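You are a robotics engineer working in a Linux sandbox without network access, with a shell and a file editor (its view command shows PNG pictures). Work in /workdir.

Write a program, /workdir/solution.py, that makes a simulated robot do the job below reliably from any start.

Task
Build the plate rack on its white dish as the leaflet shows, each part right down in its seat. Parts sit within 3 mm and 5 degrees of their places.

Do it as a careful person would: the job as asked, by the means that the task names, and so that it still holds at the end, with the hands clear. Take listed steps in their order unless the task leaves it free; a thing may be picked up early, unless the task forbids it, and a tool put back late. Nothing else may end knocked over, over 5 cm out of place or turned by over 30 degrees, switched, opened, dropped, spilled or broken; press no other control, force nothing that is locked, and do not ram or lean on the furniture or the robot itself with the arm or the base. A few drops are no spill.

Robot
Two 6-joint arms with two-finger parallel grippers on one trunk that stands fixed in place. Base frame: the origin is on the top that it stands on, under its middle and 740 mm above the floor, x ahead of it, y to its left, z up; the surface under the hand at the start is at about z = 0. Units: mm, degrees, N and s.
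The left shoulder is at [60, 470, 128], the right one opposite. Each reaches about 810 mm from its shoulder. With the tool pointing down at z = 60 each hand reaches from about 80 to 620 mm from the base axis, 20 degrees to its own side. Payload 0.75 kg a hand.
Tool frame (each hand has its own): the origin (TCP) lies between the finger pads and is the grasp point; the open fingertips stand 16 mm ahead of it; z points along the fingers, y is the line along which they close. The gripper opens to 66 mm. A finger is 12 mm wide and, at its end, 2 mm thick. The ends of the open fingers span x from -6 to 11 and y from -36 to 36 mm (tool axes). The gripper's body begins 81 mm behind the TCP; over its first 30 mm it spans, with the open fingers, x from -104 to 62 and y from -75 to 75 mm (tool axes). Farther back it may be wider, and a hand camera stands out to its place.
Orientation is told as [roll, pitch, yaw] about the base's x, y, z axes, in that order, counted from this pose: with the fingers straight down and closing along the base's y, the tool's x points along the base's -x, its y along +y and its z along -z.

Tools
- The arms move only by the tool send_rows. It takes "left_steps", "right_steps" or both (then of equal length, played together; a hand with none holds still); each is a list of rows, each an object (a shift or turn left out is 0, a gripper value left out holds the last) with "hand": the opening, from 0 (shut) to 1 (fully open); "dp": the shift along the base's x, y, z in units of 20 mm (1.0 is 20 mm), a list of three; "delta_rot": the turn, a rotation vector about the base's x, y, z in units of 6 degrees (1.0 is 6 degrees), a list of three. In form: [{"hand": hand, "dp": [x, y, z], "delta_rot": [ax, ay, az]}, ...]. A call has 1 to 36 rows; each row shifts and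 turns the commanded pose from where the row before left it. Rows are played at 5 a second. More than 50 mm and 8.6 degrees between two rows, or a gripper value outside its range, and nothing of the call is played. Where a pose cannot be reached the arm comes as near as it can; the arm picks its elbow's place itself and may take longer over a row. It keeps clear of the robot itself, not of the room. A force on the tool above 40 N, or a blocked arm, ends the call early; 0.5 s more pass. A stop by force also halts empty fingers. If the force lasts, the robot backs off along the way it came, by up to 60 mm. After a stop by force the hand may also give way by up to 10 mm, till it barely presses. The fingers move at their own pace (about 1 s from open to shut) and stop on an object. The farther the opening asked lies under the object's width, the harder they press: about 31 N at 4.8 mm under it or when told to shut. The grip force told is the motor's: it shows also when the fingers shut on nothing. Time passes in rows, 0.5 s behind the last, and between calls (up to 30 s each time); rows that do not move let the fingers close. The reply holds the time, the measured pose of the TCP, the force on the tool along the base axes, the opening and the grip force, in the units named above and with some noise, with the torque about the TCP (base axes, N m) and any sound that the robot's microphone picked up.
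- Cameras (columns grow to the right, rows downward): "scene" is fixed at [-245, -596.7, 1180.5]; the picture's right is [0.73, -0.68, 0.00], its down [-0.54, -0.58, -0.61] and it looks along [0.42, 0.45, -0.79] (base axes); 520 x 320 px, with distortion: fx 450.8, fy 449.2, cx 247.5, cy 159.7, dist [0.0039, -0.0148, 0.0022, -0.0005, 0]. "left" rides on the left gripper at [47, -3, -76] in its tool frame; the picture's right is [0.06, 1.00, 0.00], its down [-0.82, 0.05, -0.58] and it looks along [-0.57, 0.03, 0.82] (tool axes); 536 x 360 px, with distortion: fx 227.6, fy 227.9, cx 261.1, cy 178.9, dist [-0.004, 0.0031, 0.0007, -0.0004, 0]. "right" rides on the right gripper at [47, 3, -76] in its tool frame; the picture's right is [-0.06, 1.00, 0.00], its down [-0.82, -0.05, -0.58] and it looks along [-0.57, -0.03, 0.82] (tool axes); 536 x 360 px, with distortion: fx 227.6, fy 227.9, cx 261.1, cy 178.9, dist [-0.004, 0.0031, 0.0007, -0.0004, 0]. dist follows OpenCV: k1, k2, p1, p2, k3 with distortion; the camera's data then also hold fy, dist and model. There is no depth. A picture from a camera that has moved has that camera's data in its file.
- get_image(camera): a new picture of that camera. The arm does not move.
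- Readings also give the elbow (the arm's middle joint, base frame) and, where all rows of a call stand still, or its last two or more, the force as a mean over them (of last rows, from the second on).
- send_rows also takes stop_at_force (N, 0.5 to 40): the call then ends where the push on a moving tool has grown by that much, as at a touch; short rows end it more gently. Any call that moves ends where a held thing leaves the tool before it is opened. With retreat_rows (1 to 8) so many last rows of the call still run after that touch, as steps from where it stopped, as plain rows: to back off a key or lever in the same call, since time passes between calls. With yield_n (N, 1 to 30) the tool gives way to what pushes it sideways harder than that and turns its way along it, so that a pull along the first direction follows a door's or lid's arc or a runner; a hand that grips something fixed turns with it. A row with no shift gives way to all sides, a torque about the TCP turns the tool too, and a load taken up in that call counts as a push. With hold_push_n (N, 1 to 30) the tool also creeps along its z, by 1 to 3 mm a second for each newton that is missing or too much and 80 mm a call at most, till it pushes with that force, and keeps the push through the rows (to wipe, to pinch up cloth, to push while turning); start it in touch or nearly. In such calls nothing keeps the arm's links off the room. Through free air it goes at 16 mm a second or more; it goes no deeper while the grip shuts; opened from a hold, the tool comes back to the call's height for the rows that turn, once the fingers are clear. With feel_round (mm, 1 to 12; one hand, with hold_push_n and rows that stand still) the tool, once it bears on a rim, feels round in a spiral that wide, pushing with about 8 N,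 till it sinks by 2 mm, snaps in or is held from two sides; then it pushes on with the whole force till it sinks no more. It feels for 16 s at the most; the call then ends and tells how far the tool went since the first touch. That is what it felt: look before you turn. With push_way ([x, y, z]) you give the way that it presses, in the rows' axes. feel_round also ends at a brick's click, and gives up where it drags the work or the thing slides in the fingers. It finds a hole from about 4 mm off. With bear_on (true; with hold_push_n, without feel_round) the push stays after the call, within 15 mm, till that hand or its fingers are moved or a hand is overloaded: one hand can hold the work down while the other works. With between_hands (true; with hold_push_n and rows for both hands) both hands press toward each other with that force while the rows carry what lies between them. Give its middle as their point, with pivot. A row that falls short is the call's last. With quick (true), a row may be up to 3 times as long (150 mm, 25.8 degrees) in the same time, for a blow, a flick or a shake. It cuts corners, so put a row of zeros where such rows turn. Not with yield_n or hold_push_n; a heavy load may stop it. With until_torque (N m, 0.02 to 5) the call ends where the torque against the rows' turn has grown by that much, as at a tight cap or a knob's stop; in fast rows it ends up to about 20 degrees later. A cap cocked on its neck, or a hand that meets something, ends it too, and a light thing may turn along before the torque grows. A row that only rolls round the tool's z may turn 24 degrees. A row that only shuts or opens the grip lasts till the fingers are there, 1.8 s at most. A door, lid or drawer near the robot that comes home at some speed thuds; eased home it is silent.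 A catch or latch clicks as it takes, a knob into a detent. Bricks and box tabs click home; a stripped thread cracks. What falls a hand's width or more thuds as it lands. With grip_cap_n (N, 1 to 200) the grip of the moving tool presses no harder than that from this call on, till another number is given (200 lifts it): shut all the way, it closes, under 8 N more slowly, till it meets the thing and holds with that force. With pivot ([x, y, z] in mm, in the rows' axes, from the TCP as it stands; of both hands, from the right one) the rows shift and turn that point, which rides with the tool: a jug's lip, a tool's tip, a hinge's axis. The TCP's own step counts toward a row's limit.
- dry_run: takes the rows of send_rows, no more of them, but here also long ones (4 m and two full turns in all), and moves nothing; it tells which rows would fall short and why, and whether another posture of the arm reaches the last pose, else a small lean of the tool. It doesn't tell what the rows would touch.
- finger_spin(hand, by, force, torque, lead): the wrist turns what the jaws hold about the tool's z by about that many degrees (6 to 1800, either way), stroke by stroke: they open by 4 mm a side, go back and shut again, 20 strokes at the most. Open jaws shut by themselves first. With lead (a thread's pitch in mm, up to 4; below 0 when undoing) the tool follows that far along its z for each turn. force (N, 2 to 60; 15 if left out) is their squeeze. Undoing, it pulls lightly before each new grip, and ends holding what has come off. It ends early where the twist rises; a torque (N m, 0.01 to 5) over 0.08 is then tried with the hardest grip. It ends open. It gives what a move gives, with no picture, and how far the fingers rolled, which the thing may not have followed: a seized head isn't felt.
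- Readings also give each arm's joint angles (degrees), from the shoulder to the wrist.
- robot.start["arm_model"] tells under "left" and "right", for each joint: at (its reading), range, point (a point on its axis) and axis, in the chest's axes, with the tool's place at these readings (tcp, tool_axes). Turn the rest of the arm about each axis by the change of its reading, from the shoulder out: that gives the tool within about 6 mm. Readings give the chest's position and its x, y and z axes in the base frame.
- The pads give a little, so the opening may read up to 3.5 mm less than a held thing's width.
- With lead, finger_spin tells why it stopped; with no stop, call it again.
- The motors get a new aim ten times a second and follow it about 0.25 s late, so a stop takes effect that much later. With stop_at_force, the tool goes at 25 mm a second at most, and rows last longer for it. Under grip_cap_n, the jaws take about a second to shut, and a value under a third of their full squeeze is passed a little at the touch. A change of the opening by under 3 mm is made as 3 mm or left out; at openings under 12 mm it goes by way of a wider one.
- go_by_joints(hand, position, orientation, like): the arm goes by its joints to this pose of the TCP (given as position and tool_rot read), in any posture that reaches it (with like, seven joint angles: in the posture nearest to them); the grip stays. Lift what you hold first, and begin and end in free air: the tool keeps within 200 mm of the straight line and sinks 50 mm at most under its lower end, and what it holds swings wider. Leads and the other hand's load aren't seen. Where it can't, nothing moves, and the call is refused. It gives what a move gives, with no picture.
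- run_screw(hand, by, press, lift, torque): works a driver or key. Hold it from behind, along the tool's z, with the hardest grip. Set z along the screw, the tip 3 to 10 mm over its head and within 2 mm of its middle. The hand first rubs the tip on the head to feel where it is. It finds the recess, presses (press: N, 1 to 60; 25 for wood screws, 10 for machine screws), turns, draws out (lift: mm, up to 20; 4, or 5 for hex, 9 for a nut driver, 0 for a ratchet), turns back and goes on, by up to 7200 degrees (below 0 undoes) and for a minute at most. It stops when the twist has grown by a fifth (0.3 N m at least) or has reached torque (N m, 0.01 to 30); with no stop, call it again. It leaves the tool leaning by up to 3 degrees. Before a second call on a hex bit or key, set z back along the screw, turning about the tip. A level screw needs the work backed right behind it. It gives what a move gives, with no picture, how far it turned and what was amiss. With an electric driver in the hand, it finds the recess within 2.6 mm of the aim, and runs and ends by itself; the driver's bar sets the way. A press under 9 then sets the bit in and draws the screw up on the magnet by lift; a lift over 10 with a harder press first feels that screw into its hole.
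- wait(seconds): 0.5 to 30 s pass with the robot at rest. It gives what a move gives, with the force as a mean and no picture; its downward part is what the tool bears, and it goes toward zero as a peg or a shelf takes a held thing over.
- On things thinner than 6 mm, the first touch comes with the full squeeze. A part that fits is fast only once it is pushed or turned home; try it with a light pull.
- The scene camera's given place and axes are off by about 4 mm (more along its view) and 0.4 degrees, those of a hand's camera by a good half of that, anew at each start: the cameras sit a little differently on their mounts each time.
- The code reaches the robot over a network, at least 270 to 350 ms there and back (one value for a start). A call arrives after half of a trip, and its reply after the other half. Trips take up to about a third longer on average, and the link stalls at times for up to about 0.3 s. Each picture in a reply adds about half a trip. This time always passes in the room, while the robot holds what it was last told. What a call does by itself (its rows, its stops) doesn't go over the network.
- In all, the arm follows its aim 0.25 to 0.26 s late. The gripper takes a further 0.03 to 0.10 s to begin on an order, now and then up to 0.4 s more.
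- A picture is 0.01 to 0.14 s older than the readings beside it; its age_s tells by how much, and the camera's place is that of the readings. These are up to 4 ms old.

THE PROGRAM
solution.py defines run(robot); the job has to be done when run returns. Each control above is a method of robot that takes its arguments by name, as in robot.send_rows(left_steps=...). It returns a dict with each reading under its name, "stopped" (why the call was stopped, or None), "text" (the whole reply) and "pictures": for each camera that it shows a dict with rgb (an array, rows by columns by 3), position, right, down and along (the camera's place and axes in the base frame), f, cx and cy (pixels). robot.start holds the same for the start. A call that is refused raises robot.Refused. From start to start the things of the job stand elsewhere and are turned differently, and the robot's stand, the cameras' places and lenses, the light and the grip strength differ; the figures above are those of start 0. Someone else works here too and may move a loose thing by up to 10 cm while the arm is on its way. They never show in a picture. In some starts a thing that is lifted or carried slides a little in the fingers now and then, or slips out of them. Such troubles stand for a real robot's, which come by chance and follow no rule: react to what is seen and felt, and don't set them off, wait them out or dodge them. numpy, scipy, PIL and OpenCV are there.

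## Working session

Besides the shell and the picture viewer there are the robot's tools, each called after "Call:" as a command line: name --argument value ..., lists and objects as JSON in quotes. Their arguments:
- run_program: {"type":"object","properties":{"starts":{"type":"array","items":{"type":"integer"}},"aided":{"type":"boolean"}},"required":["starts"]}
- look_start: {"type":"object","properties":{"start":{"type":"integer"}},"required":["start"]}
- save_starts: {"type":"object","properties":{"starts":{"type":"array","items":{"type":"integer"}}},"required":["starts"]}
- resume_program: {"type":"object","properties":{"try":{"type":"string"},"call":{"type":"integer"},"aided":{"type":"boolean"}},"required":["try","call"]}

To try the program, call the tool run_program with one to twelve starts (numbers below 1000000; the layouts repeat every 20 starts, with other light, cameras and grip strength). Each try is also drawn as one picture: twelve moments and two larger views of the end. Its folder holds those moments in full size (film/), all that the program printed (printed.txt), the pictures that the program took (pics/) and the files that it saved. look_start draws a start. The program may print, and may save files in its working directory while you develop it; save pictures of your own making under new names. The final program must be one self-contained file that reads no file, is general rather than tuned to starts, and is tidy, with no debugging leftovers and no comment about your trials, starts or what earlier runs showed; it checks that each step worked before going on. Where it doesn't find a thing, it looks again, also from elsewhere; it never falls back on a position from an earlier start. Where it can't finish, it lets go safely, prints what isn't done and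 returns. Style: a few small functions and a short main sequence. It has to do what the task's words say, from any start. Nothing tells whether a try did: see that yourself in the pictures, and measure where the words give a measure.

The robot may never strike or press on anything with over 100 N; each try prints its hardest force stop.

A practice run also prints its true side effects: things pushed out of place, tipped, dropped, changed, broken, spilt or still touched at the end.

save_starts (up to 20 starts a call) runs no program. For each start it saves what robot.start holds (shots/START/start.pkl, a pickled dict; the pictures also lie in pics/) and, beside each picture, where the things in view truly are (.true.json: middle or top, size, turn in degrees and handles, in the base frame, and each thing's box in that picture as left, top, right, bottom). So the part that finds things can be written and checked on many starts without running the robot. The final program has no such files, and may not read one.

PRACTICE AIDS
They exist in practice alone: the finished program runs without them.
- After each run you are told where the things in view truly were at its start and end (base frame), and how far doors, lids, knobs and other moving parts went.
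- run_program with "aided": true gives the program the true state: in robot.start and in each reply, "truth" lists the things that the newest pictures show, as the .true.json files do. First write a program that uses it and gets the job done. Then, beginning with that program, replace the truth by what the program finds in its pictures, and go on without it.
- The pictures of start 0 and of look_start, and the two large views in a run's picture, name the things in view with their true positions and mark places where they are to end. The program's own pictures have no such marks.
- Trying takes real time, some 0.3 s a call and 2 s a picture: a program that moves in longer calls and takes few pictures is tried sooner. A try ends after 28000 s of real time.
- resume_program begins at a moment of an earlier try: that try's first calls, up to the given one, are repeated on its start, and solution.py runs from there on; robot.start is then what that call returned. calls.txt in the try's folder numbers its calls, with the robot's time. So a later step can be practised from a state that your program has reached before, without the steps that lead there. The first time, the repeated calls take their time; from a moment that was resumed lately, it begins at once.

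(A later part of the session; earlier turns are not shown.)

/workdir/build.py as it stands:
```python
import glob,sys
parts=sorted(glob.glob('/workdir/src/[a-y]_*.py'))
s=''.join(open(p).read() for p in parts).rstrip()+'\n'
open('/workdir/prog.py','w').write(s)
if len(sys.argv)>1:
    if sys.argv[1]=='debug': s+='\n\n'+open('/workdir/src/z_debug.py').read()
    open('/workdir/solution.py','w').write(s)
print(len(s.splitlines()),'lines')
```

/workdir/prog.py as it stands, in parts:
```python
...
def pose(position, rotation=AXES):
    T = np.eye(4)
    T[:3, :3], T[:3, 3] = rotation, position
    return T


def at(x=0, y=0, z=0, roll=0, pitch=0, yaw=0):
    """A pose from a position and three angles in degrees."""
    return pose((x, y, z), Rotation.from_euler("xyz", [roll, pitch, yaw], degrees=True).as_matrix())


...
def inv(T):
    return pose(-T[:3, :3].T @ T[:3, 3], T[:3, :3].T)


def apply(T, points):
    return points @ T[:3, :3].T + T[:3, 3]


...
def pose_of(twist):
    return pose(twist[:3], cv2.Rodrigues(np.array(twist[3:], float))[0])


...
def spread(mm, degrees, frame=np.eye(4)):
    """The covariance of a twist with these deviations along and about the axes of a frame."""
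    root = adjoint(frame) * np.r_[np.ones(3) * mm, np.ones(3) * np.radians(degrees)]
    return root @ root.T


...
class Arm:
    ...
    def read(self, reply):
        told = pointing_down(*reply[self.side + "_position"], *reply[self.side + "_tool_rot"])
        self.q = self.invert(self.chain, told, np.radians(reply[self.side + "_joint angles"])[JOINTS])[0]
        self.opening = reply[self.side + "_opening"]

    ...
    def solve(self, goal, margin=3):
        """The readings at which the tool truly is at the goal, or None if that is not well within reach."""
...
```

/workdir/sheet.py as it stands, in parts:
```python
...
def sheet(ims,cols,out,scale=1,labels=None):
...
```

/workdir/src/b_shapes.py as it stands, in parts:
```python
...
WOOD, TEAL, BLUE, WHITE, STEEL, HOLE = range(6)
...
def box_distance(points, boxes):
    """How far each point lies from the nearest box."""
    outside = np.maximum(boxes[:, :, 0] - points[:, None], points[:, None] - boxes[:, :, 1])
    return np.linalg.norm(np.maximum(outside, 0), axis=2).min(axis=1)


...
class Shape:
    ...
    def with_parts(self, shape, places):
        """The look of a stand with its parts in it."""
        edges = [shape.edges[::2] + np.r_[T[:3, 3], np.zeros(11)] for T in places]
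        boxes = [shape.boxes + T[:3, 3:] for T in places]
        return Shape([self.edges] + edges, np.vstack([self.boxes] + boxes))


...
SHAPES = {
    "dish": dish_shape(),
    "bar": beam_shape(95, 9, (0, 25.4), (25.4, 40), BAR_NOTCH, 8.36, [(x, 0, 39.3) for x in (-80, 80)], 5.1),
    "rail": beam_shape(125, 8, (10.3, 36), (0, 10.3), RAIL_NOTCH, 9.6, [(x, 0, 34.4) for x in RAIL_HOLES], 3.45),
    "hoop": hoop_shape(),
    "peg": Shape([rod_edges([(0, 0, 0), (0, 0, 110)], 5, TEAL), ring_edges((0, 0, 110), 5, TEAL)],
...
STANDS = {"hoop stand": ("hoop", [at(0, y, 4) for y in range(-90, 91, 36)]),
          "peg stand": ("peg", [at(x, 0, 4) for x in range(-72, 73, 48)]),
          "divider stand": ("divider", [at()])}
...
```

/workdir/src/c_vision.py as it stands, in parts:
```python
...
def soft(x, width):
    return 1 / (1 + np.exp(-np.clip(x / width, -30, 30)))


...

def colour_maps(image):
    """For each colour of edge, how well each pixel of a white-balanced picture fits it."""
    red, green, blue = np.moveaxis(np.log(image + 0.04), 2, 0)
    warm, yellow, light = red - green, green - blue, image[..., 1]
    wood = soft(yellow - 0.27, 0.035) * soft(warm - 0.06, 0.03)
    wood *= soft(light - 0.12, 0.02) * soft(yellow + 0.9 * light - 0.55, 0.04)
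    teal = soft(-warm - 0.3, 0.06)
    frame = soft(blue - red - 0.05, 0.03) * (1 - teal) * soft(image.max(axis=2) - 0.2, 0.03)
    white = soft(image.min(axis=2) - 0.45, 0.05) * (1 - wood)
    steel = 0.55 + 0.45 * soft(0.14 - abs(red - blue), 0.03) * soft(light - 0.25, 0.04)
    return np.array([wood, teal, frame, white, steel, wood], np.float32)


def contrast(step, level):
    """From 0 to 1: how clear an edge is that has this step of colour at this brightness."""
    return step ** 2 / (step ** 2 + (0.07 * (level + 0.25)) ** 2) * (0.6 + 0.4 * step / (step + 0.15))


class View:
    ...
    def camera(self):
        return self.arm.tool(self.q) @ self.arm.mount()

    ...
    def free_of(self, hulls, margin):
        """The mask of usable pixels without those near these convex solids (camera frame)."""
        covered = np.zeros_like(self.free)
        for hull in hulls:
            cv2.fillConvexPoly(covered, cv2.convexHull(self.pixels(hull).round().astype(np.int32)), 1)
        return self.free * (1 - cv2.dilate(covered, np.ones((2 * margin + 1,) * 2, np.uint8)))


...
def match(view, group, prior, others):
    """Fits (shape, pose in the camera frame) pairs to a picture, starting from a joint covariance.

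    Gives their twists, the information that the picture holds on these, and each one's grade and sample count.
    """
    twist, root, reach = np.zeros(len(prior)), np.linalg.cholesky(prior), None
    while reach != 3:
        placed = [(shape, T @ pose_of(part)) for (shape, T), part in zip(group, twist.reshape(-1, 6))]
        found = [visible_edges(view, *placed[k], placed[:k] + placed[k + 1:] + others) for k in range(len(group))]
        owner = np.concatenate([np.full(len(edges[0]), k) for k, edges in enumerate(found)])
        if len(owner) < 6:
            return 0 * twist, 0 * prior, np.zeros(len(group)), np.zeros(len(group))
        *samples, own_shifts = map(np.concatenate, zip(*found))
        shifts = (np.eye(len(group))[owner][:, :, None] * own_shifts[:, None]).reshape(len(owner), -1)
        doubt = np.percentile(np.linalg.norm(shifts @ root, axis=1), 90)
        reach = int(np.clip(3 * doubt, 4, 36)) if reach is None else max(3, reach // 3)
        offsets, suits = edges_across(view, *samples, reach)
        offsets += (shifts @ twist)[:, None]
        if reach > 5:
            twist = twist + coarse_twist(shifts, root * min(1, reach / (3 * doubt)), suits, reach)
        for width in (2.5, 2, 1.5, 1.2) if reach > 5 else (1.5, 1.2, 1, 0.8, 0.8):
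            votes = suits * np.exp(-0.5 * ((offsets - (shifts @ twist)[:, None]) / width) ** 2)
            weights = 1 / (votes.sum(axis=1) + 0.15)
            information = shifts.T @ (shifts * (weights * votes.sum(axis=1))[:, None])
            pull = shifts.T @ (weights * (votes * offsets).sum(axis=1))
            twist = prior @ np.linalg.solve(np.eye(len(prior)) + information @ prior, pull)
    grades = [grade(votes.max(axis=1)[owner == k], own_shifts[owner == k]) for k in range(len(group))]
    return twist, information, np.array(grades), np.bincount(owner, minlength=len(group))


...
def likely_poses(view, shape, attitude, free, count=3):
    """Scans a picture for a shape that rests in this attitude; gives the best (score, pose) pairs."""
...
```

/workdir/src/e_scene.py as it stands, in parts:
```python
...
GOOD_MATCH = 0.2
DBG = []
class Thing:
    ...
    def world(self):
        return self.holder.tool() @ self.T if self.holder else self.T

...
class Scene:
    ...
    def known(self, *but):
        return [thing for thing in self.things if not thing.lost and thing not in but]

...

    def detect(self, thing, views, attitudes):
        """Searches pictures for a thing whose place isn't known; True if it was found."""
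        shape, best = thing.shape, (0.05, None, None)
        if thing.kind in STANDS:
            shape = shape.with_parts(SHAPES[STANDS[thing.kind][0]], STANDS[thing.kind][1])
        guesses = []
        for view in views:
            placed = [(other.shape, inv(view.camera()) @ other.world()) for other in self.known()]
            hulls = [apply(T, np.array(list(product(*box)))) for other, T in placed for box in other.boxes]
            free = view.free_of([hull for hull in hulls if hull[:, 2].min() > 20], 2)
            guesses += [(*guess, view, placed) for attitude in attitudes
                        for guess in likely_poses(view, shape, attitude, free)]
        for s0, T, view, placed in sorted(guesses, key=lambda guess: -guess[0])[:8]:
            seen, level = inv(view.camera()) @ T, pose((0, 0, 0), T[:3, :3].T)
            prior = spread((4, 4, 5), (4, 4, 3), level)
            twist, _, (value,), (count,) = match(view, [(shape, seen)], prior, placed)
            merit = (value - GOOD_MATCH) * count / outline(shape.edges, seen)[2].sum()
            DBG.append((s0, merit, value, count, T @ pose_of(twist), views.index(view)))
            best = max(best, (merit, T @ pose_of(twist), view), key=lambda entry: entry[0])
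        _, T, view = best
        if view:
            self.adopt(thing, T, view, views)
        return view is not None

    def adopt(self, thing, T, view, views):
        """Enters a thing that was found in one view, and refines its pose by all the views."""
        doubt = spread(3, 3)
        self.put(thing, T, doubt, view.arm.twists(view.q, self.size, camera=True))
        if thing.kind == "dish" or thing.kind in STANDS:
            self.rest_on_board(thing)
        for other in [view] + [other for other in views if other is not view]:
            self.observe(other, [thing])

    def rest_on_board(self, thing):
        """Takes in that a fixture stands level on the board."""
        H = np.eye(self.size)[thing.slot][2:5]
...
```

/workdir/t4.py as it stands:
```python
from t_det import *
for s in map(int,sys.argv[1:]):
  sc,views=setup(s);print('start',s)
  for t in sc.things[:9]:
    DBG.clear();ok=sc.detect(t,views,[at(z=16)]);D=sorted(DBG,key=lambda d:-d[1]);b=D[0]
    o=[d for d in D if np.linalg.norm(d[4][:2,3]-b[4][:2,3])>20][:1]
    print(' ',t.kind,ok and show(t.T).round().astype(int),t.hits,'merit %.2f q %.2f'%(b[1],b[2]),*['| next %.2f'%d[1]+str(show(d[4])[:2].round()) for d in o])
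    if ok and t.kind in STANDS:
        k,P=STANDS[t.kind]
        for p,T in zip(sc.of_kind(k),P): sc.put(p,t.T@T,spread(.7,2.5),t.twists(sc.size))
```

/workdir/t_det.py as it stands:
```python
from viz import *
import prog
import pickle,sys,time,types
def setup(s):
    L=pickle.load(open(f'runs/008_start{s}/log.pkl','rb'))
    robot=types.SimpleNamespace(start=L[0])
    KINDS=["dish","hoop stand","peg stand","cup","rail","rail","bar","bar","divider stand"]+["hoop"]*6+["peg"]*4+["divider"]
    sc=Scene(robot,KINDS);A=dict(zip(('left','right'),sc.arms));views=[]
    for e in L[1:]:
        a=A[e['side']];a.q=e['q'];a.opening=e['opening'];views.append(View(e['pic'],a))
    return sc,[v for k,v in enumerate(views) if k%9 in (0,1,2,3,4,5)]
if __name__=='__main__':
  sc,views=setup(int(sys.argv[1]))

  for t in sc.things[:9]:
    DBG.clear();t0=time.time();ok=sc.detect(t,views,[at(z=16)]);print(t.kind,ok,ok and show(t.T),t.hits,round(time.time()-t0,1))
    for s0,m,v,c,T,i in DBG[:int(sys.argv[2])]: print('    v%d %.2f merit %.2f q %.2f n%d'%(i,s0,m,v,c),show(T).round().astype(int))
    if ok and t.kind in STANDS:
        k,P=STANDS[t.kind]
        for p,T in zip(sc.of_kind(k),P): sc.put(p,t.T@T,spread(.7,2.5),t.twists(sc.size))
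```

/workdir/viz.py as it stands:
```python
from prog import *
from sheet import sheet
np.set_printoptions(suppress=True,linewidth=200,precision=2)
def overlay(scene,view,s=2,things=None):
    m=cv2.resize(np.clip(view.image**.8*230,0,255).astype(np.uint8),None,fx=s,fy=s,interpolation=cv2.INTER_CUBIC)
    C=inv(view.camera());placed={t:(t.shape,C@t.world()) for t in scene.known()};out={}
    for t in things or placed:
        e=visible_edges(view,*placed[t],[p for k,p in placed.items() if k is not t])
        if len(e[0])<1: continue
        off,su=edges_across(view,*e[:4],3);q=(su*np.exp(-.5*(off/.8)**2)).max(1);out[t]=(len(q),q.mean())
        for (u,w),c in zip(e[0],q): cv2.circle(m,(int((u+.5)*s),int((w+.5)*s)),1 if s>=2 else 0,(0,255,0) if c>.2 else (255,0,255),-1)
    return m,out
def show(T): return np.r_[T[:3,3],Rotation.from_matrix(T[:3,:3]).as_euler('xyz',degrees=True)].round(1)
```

View /workdir/v/a.png

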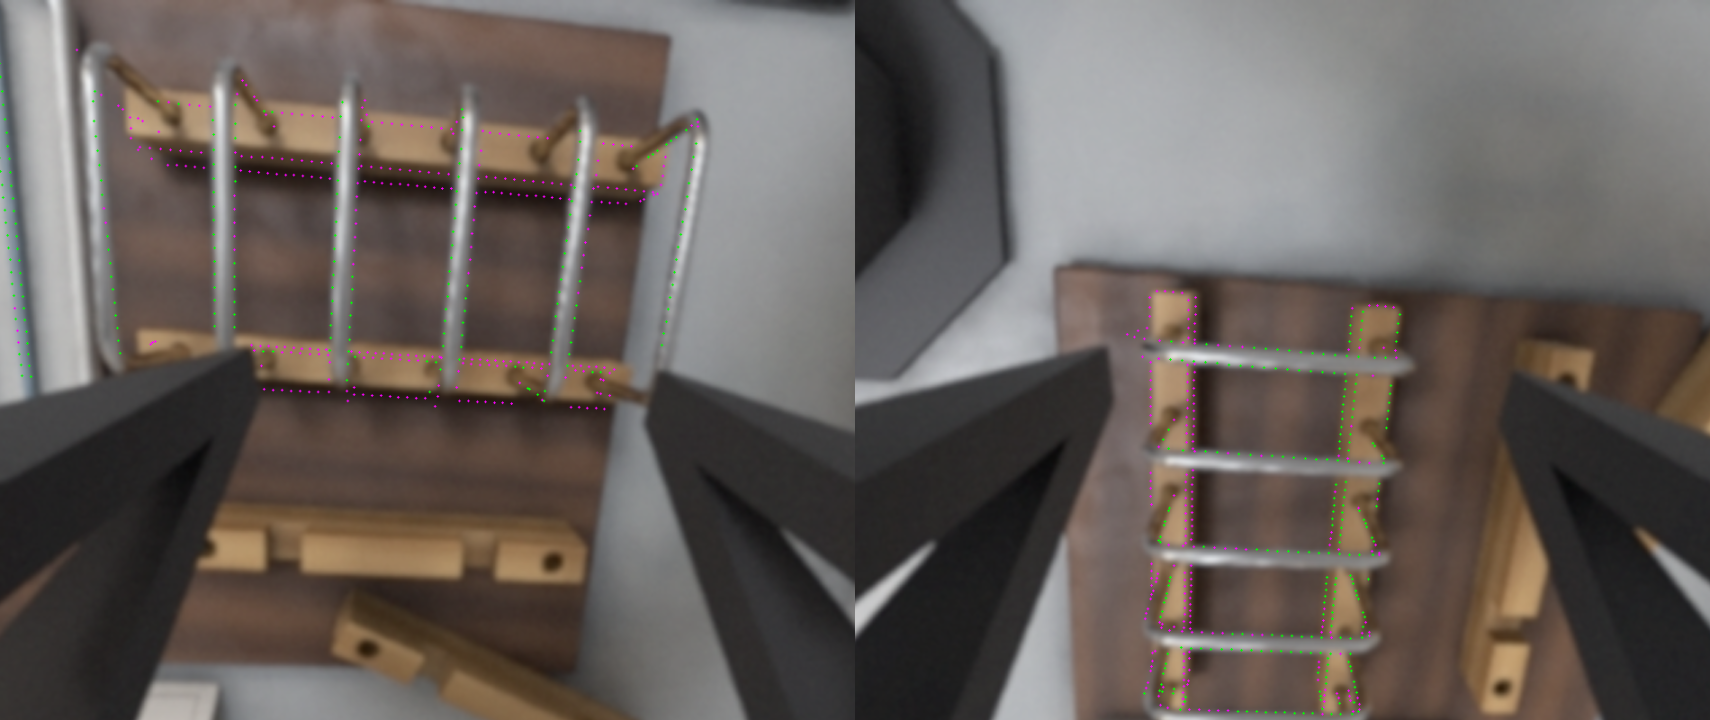

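```bash
cd /workdir && cat > t3.py <<'E'
from t_det import *
ims=[]
for s,k in ((12,5),(14,5),(0,1),(19,7)):
    sc,views=setup(s);v=views[k];print(s,sc.arms[0].white,sc.arms[1].white)
    ims+=[np.clip(v.image*240,0,255).astype(np.uint8),(np.moveaxis(v.colours[[WOOD,TEAL,BLUE]],0,2)*255).astype(np.uint8),(np.moveaxis(np.array([v.colours[WHITE],(v.colours[STEEL]-.55)/.45,v.free*.3]),0,2).clip(0,1)*255).astype(np.uint8)]
    if s==12:
        for (x,y) in ((205,105),(205,125),(280,110),(240,130),(335,190),(212,130)):
            c=v.image[y,x];l=np.log(c+.04);print((x,y),c,round(l[0]-l[1],2),round(l[1]-l[2],2),v.colours[WOOD,y,x].round(2))
sheet(ims,3,'v/a.png',.9)
E
export OMP_NUM_THREADS=1; python t3.py
```

```text
12 [188. 186. 197.] [200. 196. 193.]
(205, 105) [0.44 0.37 0.35] 0.16 0.05 0.0
(205, 125) [0.41 0.35 0.34] 0.14 0.04 0.0
(280, 110) [0.28 0.23 0.21] 0.17 0.06 0.0
(240, 130) [0.54 0.54 0.54] 0.01 -0.01 0.0
(335, 190) [0.33 0.23 0.15] 0.29 0.36 0.6
(212, 130) [0.5  0.49 0.48] 0.03 0.02 0.0
14 [197. 190. 173.] [182. 183. 173.]
0 [172. 167. 160.] [195. 194. 192.]
19 [161. 161. 145.] [183. 181. 169.]
```

View /workdir/v/a.png

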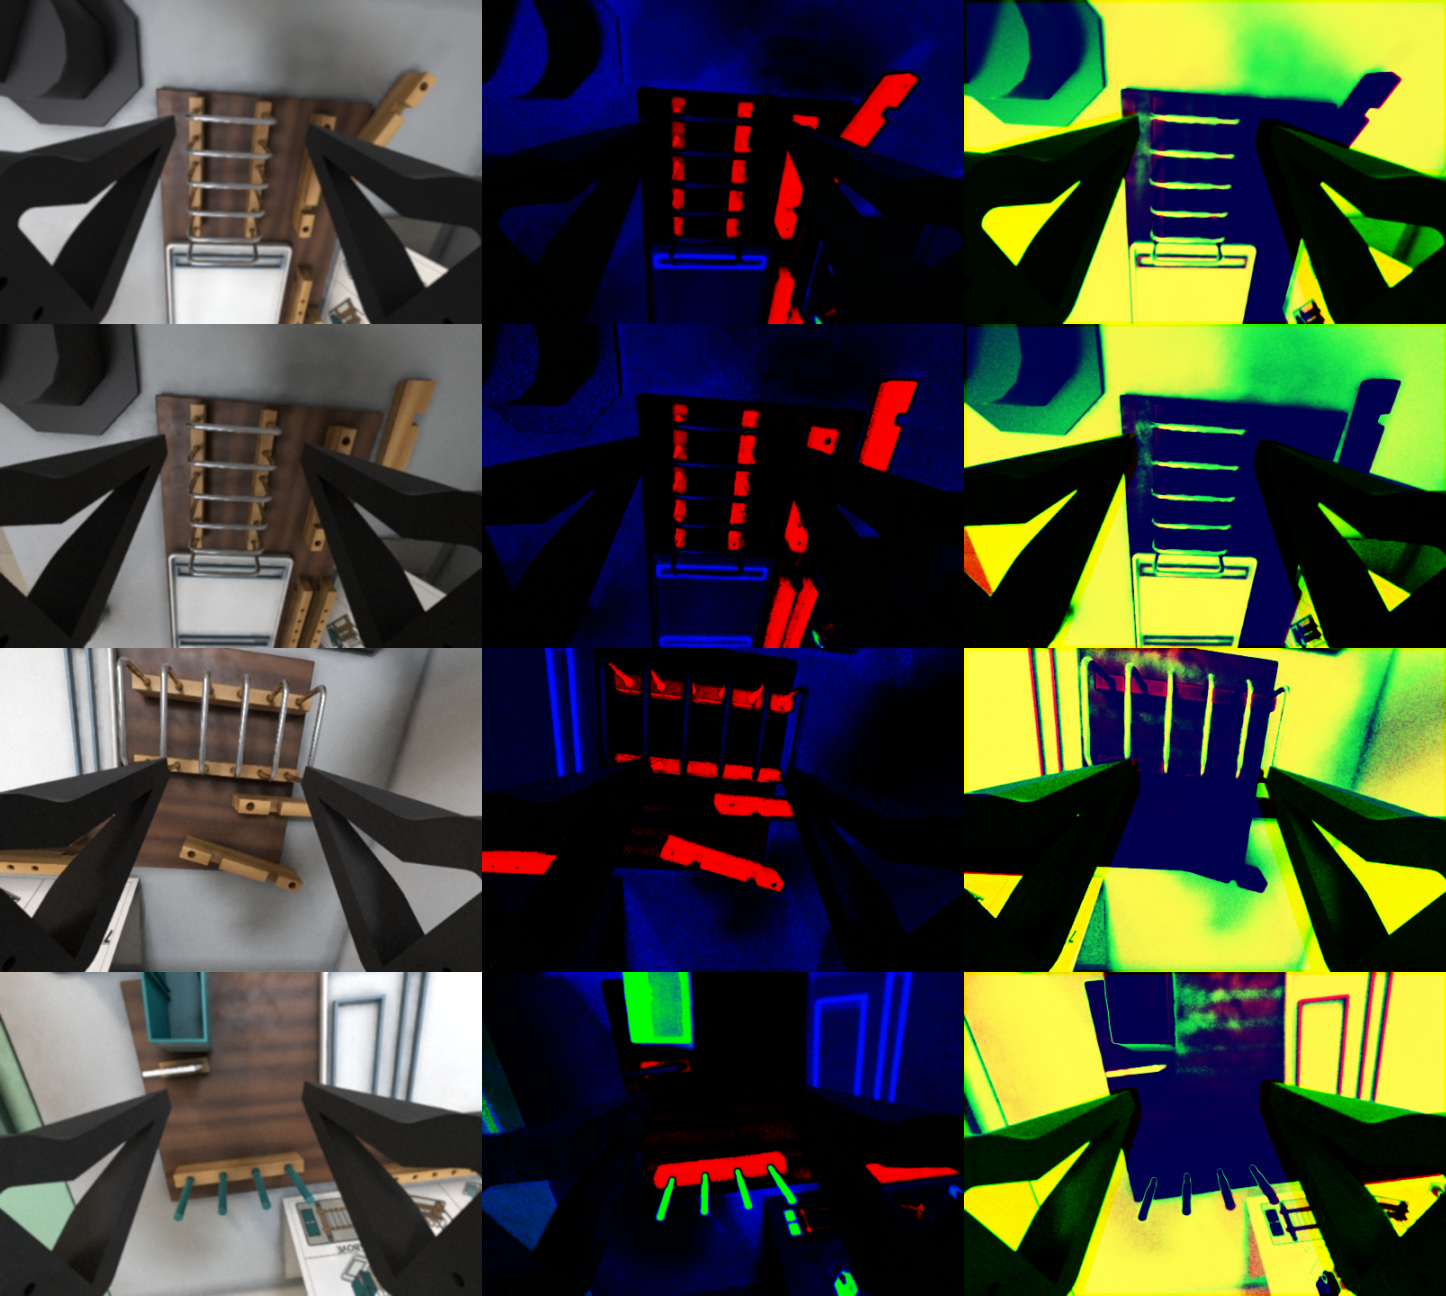

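```bash
cd /workdir && cat > t3.py <<'E'
from t_det import *
ims=[]
for s in (12,14,0,19,7,10):
    sc,views=setup(s)
    P=np.vstack([v.image[v.free>0] for v in views[:6]])
    H=np.histogram2d(P[:,1]-P[:,2],P[:,0]-P[:,1],bins=300,range=[[-.15,.35],[-.2,.3]])[0]
    m=cv2.applyColorMap((np.log1p(H)/np.log(H.max())*255).astype(np.uint8),cv2.COLORMAP_JET)[:,:,::-1].copy()
    for k in range(0,300,30): m[k,::3]=255;m[::3,k]=255
    m[90]=255;m[:,120]=255
    ims.append(m[::-1])
sheet(ims,3,'v/a.png',1.3)
E
export OMP_NUM_THREADS=1; python t3.py
```

```text
(no output)
```

View /workdir/v/a.png

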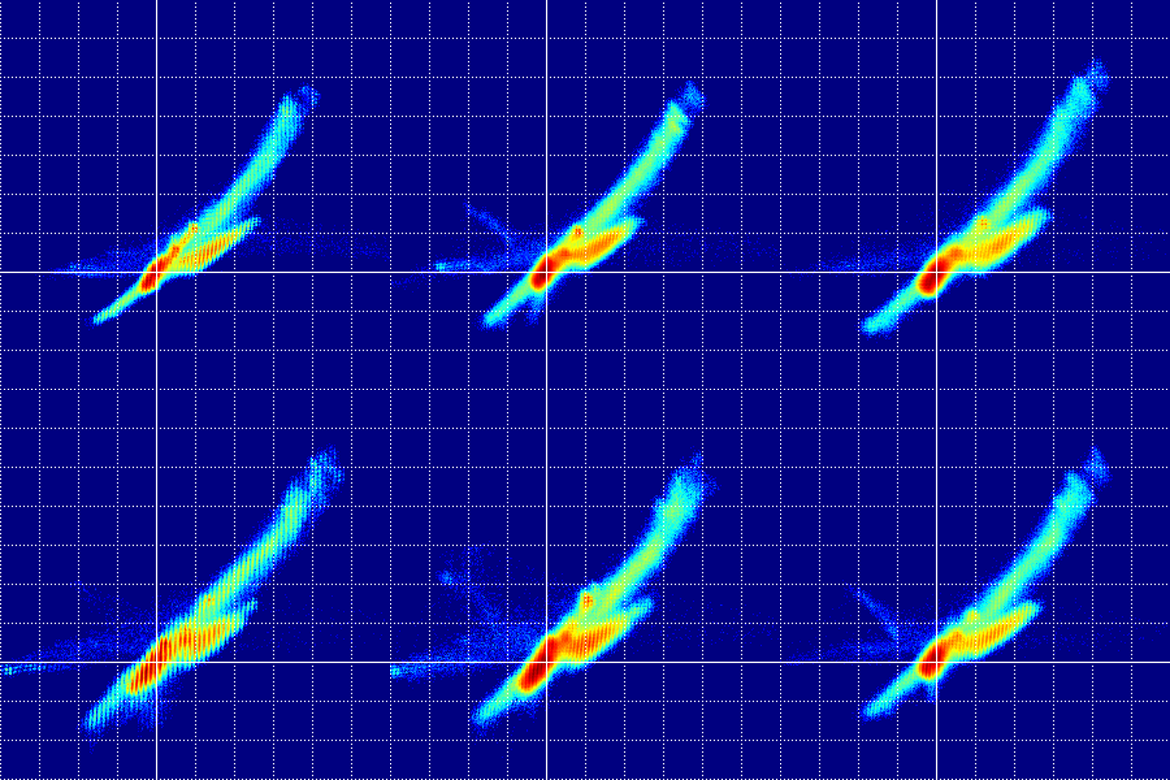

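```bash
cd /workdir && python - <<'E'
p='src/c_vision.py';s=open(p).read()
i=s.index('def colour_maps');j=s.index('def contrast')
s=s[:i]+'''def colour_maps(image):
    """For each colour of edge, how well each pixel of a white-balanced picture fits it."""
    red, green, blue = np.moveaxis(image, 2, 0)
    wood = soft(green - blue - 0.72 * (red - green), 0.006) * soft(red - blue - 0.25 * green - 0.03, 0.012)
    teal = soft(0.74 * green - red - 0.01, 0.012)
    frame = soft(blue - 1.06 * red - 0.01, 0.012) * (1 - teal) * soft(blue - 0.2, 0.03)
    neutral = soft(0.15 * green + 0.015 - abs(red - blue), 0.012) * (1 - teal)
    white = soft(image.min(axis=2) - 0.42, 0.05) * (1 - wood)
    steel = 0.55 + 0.45 * neutral * soft(green - 0.25, 0.04)
    return np.array([wood, teal, frame, white, steel, wood], np.float32)


'''+s[j:]
s=s.replace('''        reach = int(np.clip(3 * doubt, 4, 36)) if reach is None else max(3, reach // 3)''','''        reach = int(np.clip(4 * doubt + 1, 4, 36)) if reach is None else max(3, reach // 3)''')
s=s.replace("root * min(1, reach / (3 * doubt))","root * min(1.5, reach / (3 * doubt))")
open(p,'w').write(s)
p='src/e_scene.py';s=open(p).read()
i=s.index('    def detect');j=s.index('    def adopt')
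s=s[:i]+'''    def detect(self, thing, views, attitudes):
        """Searches pictures for a thing whose place isn't known; True if it was found."""
        shape, guesses, best = thing.shape, [], (30, None, None)
        if thing.kind in STANDS:
            shape = shape.with_parts(SHAPES[STANDS[thing.kind][0]], STANDS[thing.kind][1])
        for view in views:
            hulls = [apply(T, np.array(list(product(*box)))) for other, T in self.placed(view) for box in other.boxes]
            free = view.free_of([hull for hull in hulls if hull[:, 2].min() > 20], 2)
            guesses += [(*guess, view) for attitude in attitudes for guess in likely_poses(view, shape, attitude, free)]
        for s0, T, view in sorted(guesses, key=lambda guess: -guess[0])[:10]:
            T, merit = self.try_pose(shape, T, view, (4, 4, 3))
            if merit > 0 and not self.overlaps(shape, T):
                merit = sum(self.try_pose(shape, T, other, (1.5, 1.5, 1))[1] for other in views)
                best = max(best, (merit, T, view), key=lambda entry: entry[0])
                DBG.append((s0, merit, 0, 0, T, views.index(view)))
        _, T, view = best
        if view:
            self.adopt(thing, T, view, views)
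        return view is not None

    def placed(self, view):
        into_camera = inv(view.camera())
        return [(thing.shape, into_camera @ thing.world()) for thing in self.known()]

    def try_pose(self, shape, T, view, degrees):
        """Fits a shape near a pose without changing the state; gives the pose and how much speaks for it."""
        prior = spread(4, degrees, pose((0, 0, 0), T[:3, :3].T))
        twist, _, grades, counts = match(view, [(shape, inv(view.camera()) @ T)], prior, self.placed(view))
        return T @ pose_of(twist), (grades[0] - GOOD_MATCH) * counts[0]

    def overlaps(self, shape, T):
        return any((box_distance(apply(inv(thing.world()) @ T, shape.edges[:, :3]), thing.shape.boxes) < 2).mean() > 0.3
                   for thing in self.known())

'''+s[j:]
open(p,'w').write(s)
E
sed -i "s/'merit %.2f q %.2f'%(b\[1\],b\[2\])/'merit %d'%b[1]/; s/next %.2f/next %d/; s/D=sorted(DBG,key=lambda d:-d\[1\]);/D=sorted(DBG+[(0,-99,0,0,at(),0)],key=lambda d:-d[1]);/" t4.py
export OMP_NUM_THREADS=1; python build.py; time (python t4.py 0 7 12 > v/o1.txt &  python t4.py 10 14 19 > v/o2.txt; wait); cat v/o1.txt v/o2.txt | tr -s ' '
```

```text
873 lines
start 0
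 dish [306 3 16 0 0 0] 12 merit 720 | next 565[290. 0.]
 hoop stand [289 318 16 0 0 0] 7 merit 303 | next 163[287. 354.]
 peg stand [ 454 -311 16 0 0 -90] 6 merit 243 | next 129[ 455. -357.]
 cup [ 203 -340 20 -1 0 -50] 4 merit 123 | next 74[ 188. -323.]
 rail [450 3 16 0 0 90] 10 merit 321 | next 69[489. 398.]
 rail [496 4 16 0 0 90] 10 merit 328 | next 77[486. 393.]
 bar [479 369 18 -1 0 75] 5 merit 218 | next -99[0. 0.]
 bar [379 436 18 0 9 89] 5 merit 212 | next -99[0. 0.]
 divider stand [ 300 -363 16 0 0 90] 5 merit 69 | next -18[576. 32.]
start 7
 dish [297 -2 16 0 0 0] 11 merit 340 | next 325[329. 23.]
 hoop stand [287 311 16 0 0 0] 7 merit 376 | next 207[284. 348.]
 peg stand [ 446 -318 16 0 0 -90] 7 merit 194 | next 80[ 445. -271.]
 cup [ 368 -325 17 0 0 93] 5 merit 229 | next -37[ 322. -290.]
 rail [442 -6 16 0 0 -90] 10 merit 312 | next 299[490. -5.]
 rail [489 -5 16 0 0 90] 10 merit 288 | next 98[454. 219.]
 bar [418 311 17 0 0 90] 6 merit 317 | next 270[454. 243.]
 bar [454 243 18 1 0 90] 7 merit 268 | next 24[444. 105.]
 divider stand [ 291 -371 16 0 0 90] 5 merit 65 | next -6[558. 33.]
start 12
 dish [304 3 16 0 0 0] 12 merit 791 | next 510[319. 4.]
 hoop stand [ 289 317 16 0 0 -180] 7 merit 192 | next 83[286. 355.]
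 peg stand [ 452 -313 16 0 0 -90] 7 merit 217 | next 97[ 453. -360.]
 cup [ 196 -288 18 0 0 -178] 3 merit 126 | next 4[ 234. -328.]
 rail [ 495 -105 17 0 0 93] 9 merit 294 | next 261[449. 4.]
 rail [448 1 17 0 0 90] 10 merit 263 | next 83[449. -85.]
 bar [421 317 18 0 0 -90] 7 merit 232 | next 171[504. 385.]
 bar [ 504 386 18 1 0 -115] 5 merit 172 | next -5[502. 363.]
 divider stand [ 298 -365 16 0 0 -90] 5 merit 67 | next -17[558. 45.]
start 10
 dish [302 0 16 0 0 0] 12 merit 888 | next 359[308. 88.]
 hoop stand [288 315 16 0 0 0] 6 merit 329 | next 139[284. 280.]
 peg stand [ 449 -315 16 0 0 -90] 7 merit 185 | next 66[ 450. -264.]
 cup [ 194 -257 16 0 0 149] 3 merit 155 | next 46[ 202. -304.]
 rail [447 -2 16 0 0 -90] 10 merit 304 | next 283[495. -4.]
 rail [494 -3 16 -1 0 90] 10 merit 282 | next 87[393. 390.]
 bar [393 359 17 0 0 -95] 5 merit 266 | next 238[516. 336.]
 bar [515 336 15 9 -8 127] 6 merit 238 | next -36[499. 367.]
 divider stand [ 295 -368 16 0 0 90] 5 merit 60 | next -11[581. -7.]
start 14
 dish [287 12 15 0 0 3] 9 merit 849 | next 730[308. -10.]
 hoop stand [272 315 16 0 0 1] 7 merit 241 | next 134[252. 357.]
 peg stand [ 450 -307 16 0 0 -89] 6 merit 218 | next 101[ 451. -356.]
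 cup [ 200 -334 17 0 0 -143] 5 merit 116 | next -25[ 250. -345.]
 rail [486 9 15 0 0 92] 10 merit 284 | next 276[437. 14.]
 rail [441 8 15 0 0 92] 10 merit 282 | next 78[ 443. -103.]
 bar [426 316 18 0 0 91] 6 merit 231 | next 15[425. 291.]
 bar False 0 merit 8 | next -99[0. 0.]
 divider stand [ 300 -363 16 0 0 -89] 5 merit 65 | next -12[559. 44.]
start 19
 dish [306 5 15 0 0 1] 11 merit 715 | next 312[284. -28.]
 hoop stand [287 320 16 0 0 1] 8 merit 390 | next 213[284. 352.]
 peg stand [ 459 -307 16 0 0 -89] 5 merit 174 | next 38[418. 321.]
 cup [ 220 -348 16 0 0 175] 5 merit 80 | next -41[ 188. -296.]
 rail [497 6 16 -1 0 91] 10 merit 300 | next 292[457. 75.]
 rail [457 71 17 -1 0 89] 10 merit 289 | next 116[457. 106.]
 bar [420 320 17 0 0 -89] 6 merit 335 | next 244[475. 322.]
 bar [476 320 17 0 0 91] 6 merit 245 | next -99[0. 0.]
 divider stand [ 305 -365 16 0 0 -89] 4 merit 36 | next -9[571. -9.]
real	4m22.644s
user	8m6.239s
sys	0m17.514s
```

```bash
cd /workdir && cat > t3.py <<'E'
from t_det import *
for s in (14,7):
  sc,views=setup(s)
  om=prog.match;on=[0]
  def m(view,group,prior,others):
    r=om(view,group,prior,others)
    if on[0]: print(views.index(view),'sd',np.sqrt(np.diag(prior))[:6]*[1,1,1,57,57,57],'tw',r[0][:6]*[1,1,1,57,57,57],r[2],r[3],'chi',round(r[0]@np.linalg.solve(prior,r[0]),1))
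    return r
  prog.match=m;oa=sc.adopt
  def ad(*a): on[0]=1;oa(*a);on[0]=0
  sc.adopt=ad
  sc.detect(sc.things[0],views,[at(z=16)]);print(show(sc.things[0].T));prog.match=om
E
export OMP_NUM_THREADS=1; python t3.py | tr -s ' '
```

```text
3 sd [3.38 3.39 3.37 1.82 2.33 3. ] tw [-0.13 -0.03 -0.26 -0.13 -0.33 -0.02] [0.4] [364] chi 0.0
0 sd [ 6.48 11.57 3.8 1.04 0.68 1.19] tw [ 8.68 -0.94 5.43 0.76 -0.5 -0.5 ] [0.51] [491] chi 14.8
1 sd [7.11 3.04 7.51 0.57 0.82 0.34] tw [-2.94 1.27 -1.77 0.15 0.66 0.18] [0.55] [136] chi 1.6
2 sd [3.01 3.05 2.61 0.41 0.45 0.32] tw [-2.74 -7.97 5.67 -0.67 0.4 -0.53] [0.51] [83] chi 13.7
4 sd [3.36 2.22 2.93 0.43 0.43 0.35] tw [-1.34 0.59 -5.97 1.16 0.01 0.21] [0.32] [220] chi 10.4
5 sd [2.6 2.11 3.34 0.36 0.51 0.28] tw [ 1.78 2.15 -9.07 0.95 0.79 0.23] [0.31] [286] chi 10.4
6 sd [40.76 30.77 40.64 4.92 4.07 4.68] tw [22.13 -6.38 -1.03 -1.87 -0.5 1.8 ] [0.5] [566] chi 1.2
7 sd [7.83 3.81 8.96 0.68 0.85 0.51] tw [ 2.11 4.99 -2.1 0.49 0.1 -0.22] [0.6] [263] chi 3.2
8 sd [3.29 3.59 3.79 0.45 0.56 0.38] tw [ -6.6 -0.82 -10.06 -0.11 0.89 0.54] [0.51] [129] chi 15.3
9 sd [4.45 4.38 2.3 0.54 0.53 0.78] tw [ -1.98 -10.58 -3.44 -0.86 -0.07 -0.03] [0.35] [333] chi 8.8
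10 sd [3.27 2.17 2.76 0.39 0.39 0.35] tw [ 5.2 2.98 -0.26 -0.38 -0.56 -0.37] [0.41] [221] chi 8.0
11 sd [2.58 2.09 3.01 0.33 0.45 0.29] tw [ 1.27 -1.51 0.18 -0.19 -0.02 -0.22] [0.39] [336] chi 1.3
[307. 3.9 16. 0. -0. 0.4]
3 sd [3.47 3.5 4.32 1.83 2.35 3. ] tw [-0.35 0.45 -0.37 0.67 -2.66 -0.11] [0.48] [409] chi 1.6
0 sd [ 6.4 11.92 4.47 1.09 0.68 1.2 ] tw [ 8.57 10.21 1.15 1.14 -0.2 -0.28] [0.56] [449] chi 13.0
1 sd [7.2 3.16 7.15 0.56 0.81 0.34] tw [ 0.93 -2.89 -4.77 0.21 0.41 0.27] [0.65] [159] chi 5.9
2 sd [2.92 3.08 2.54 0.36 0.42 0.3 ] tw [-0.19 -3.78 3.68 -0.39 0.11 0.01] [0.6] [111] chi 3.0
4 sd [3.46 2.23 2.91 0.39 0.4 0.35] tw [ 2.11 -0.22 -1.72 0.17 -0.12 0.48] [0.41] [272] chi 2.5
5 sd [2.6 2.14 3.09 0.33 0.45 0.27] tw [ 2.07 2.8 -3.77 0.68 0.54 0.06] [0.4] [358] chi 6.7
6 sd [37.95 29.49 39.37 4.92 4.06 4.39] tw [18.94 26.93 9.43 2.75 1.49 2.98] [0.4] [547] chi 2.8
7 sd [8.2 3.65 8.59 0.67 0.82 0.52] tw [-5.55 2.17 -3.21 0.15 0.26 0.13] [0.57] [253] chi 1.4
8 sd [3.25 3.34 3.77 0.46 0.56 0.39] tw [-5.03 0.81 -7.27 0.05 0.83 0.43] [0.41] [94] chi 9.6
9 sd [4.49 4.42 2.33 0.55 0.54 0.8 ] tw [ 0.32 -5.91 -2.88 -0.46 -0.84 -0.35] [0.32] [297] chi 7.5
10 sd [3.26 2.17 2.81 0.4 0.42 0.35] tw [ 0.85 0.54 -0.15 -0.06 -0.04 -0.12] [0.34] [176] chi 0.2
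11 sd [2.58 2.12 3.07 0.37 0.49 0.29] tw [ 0.39 -0.76 -1.69 -0.26 0.29 -0.14] [0.36] [329] chi 0.8
[299.7 -4. 14. 0. -0. 0.2]
```

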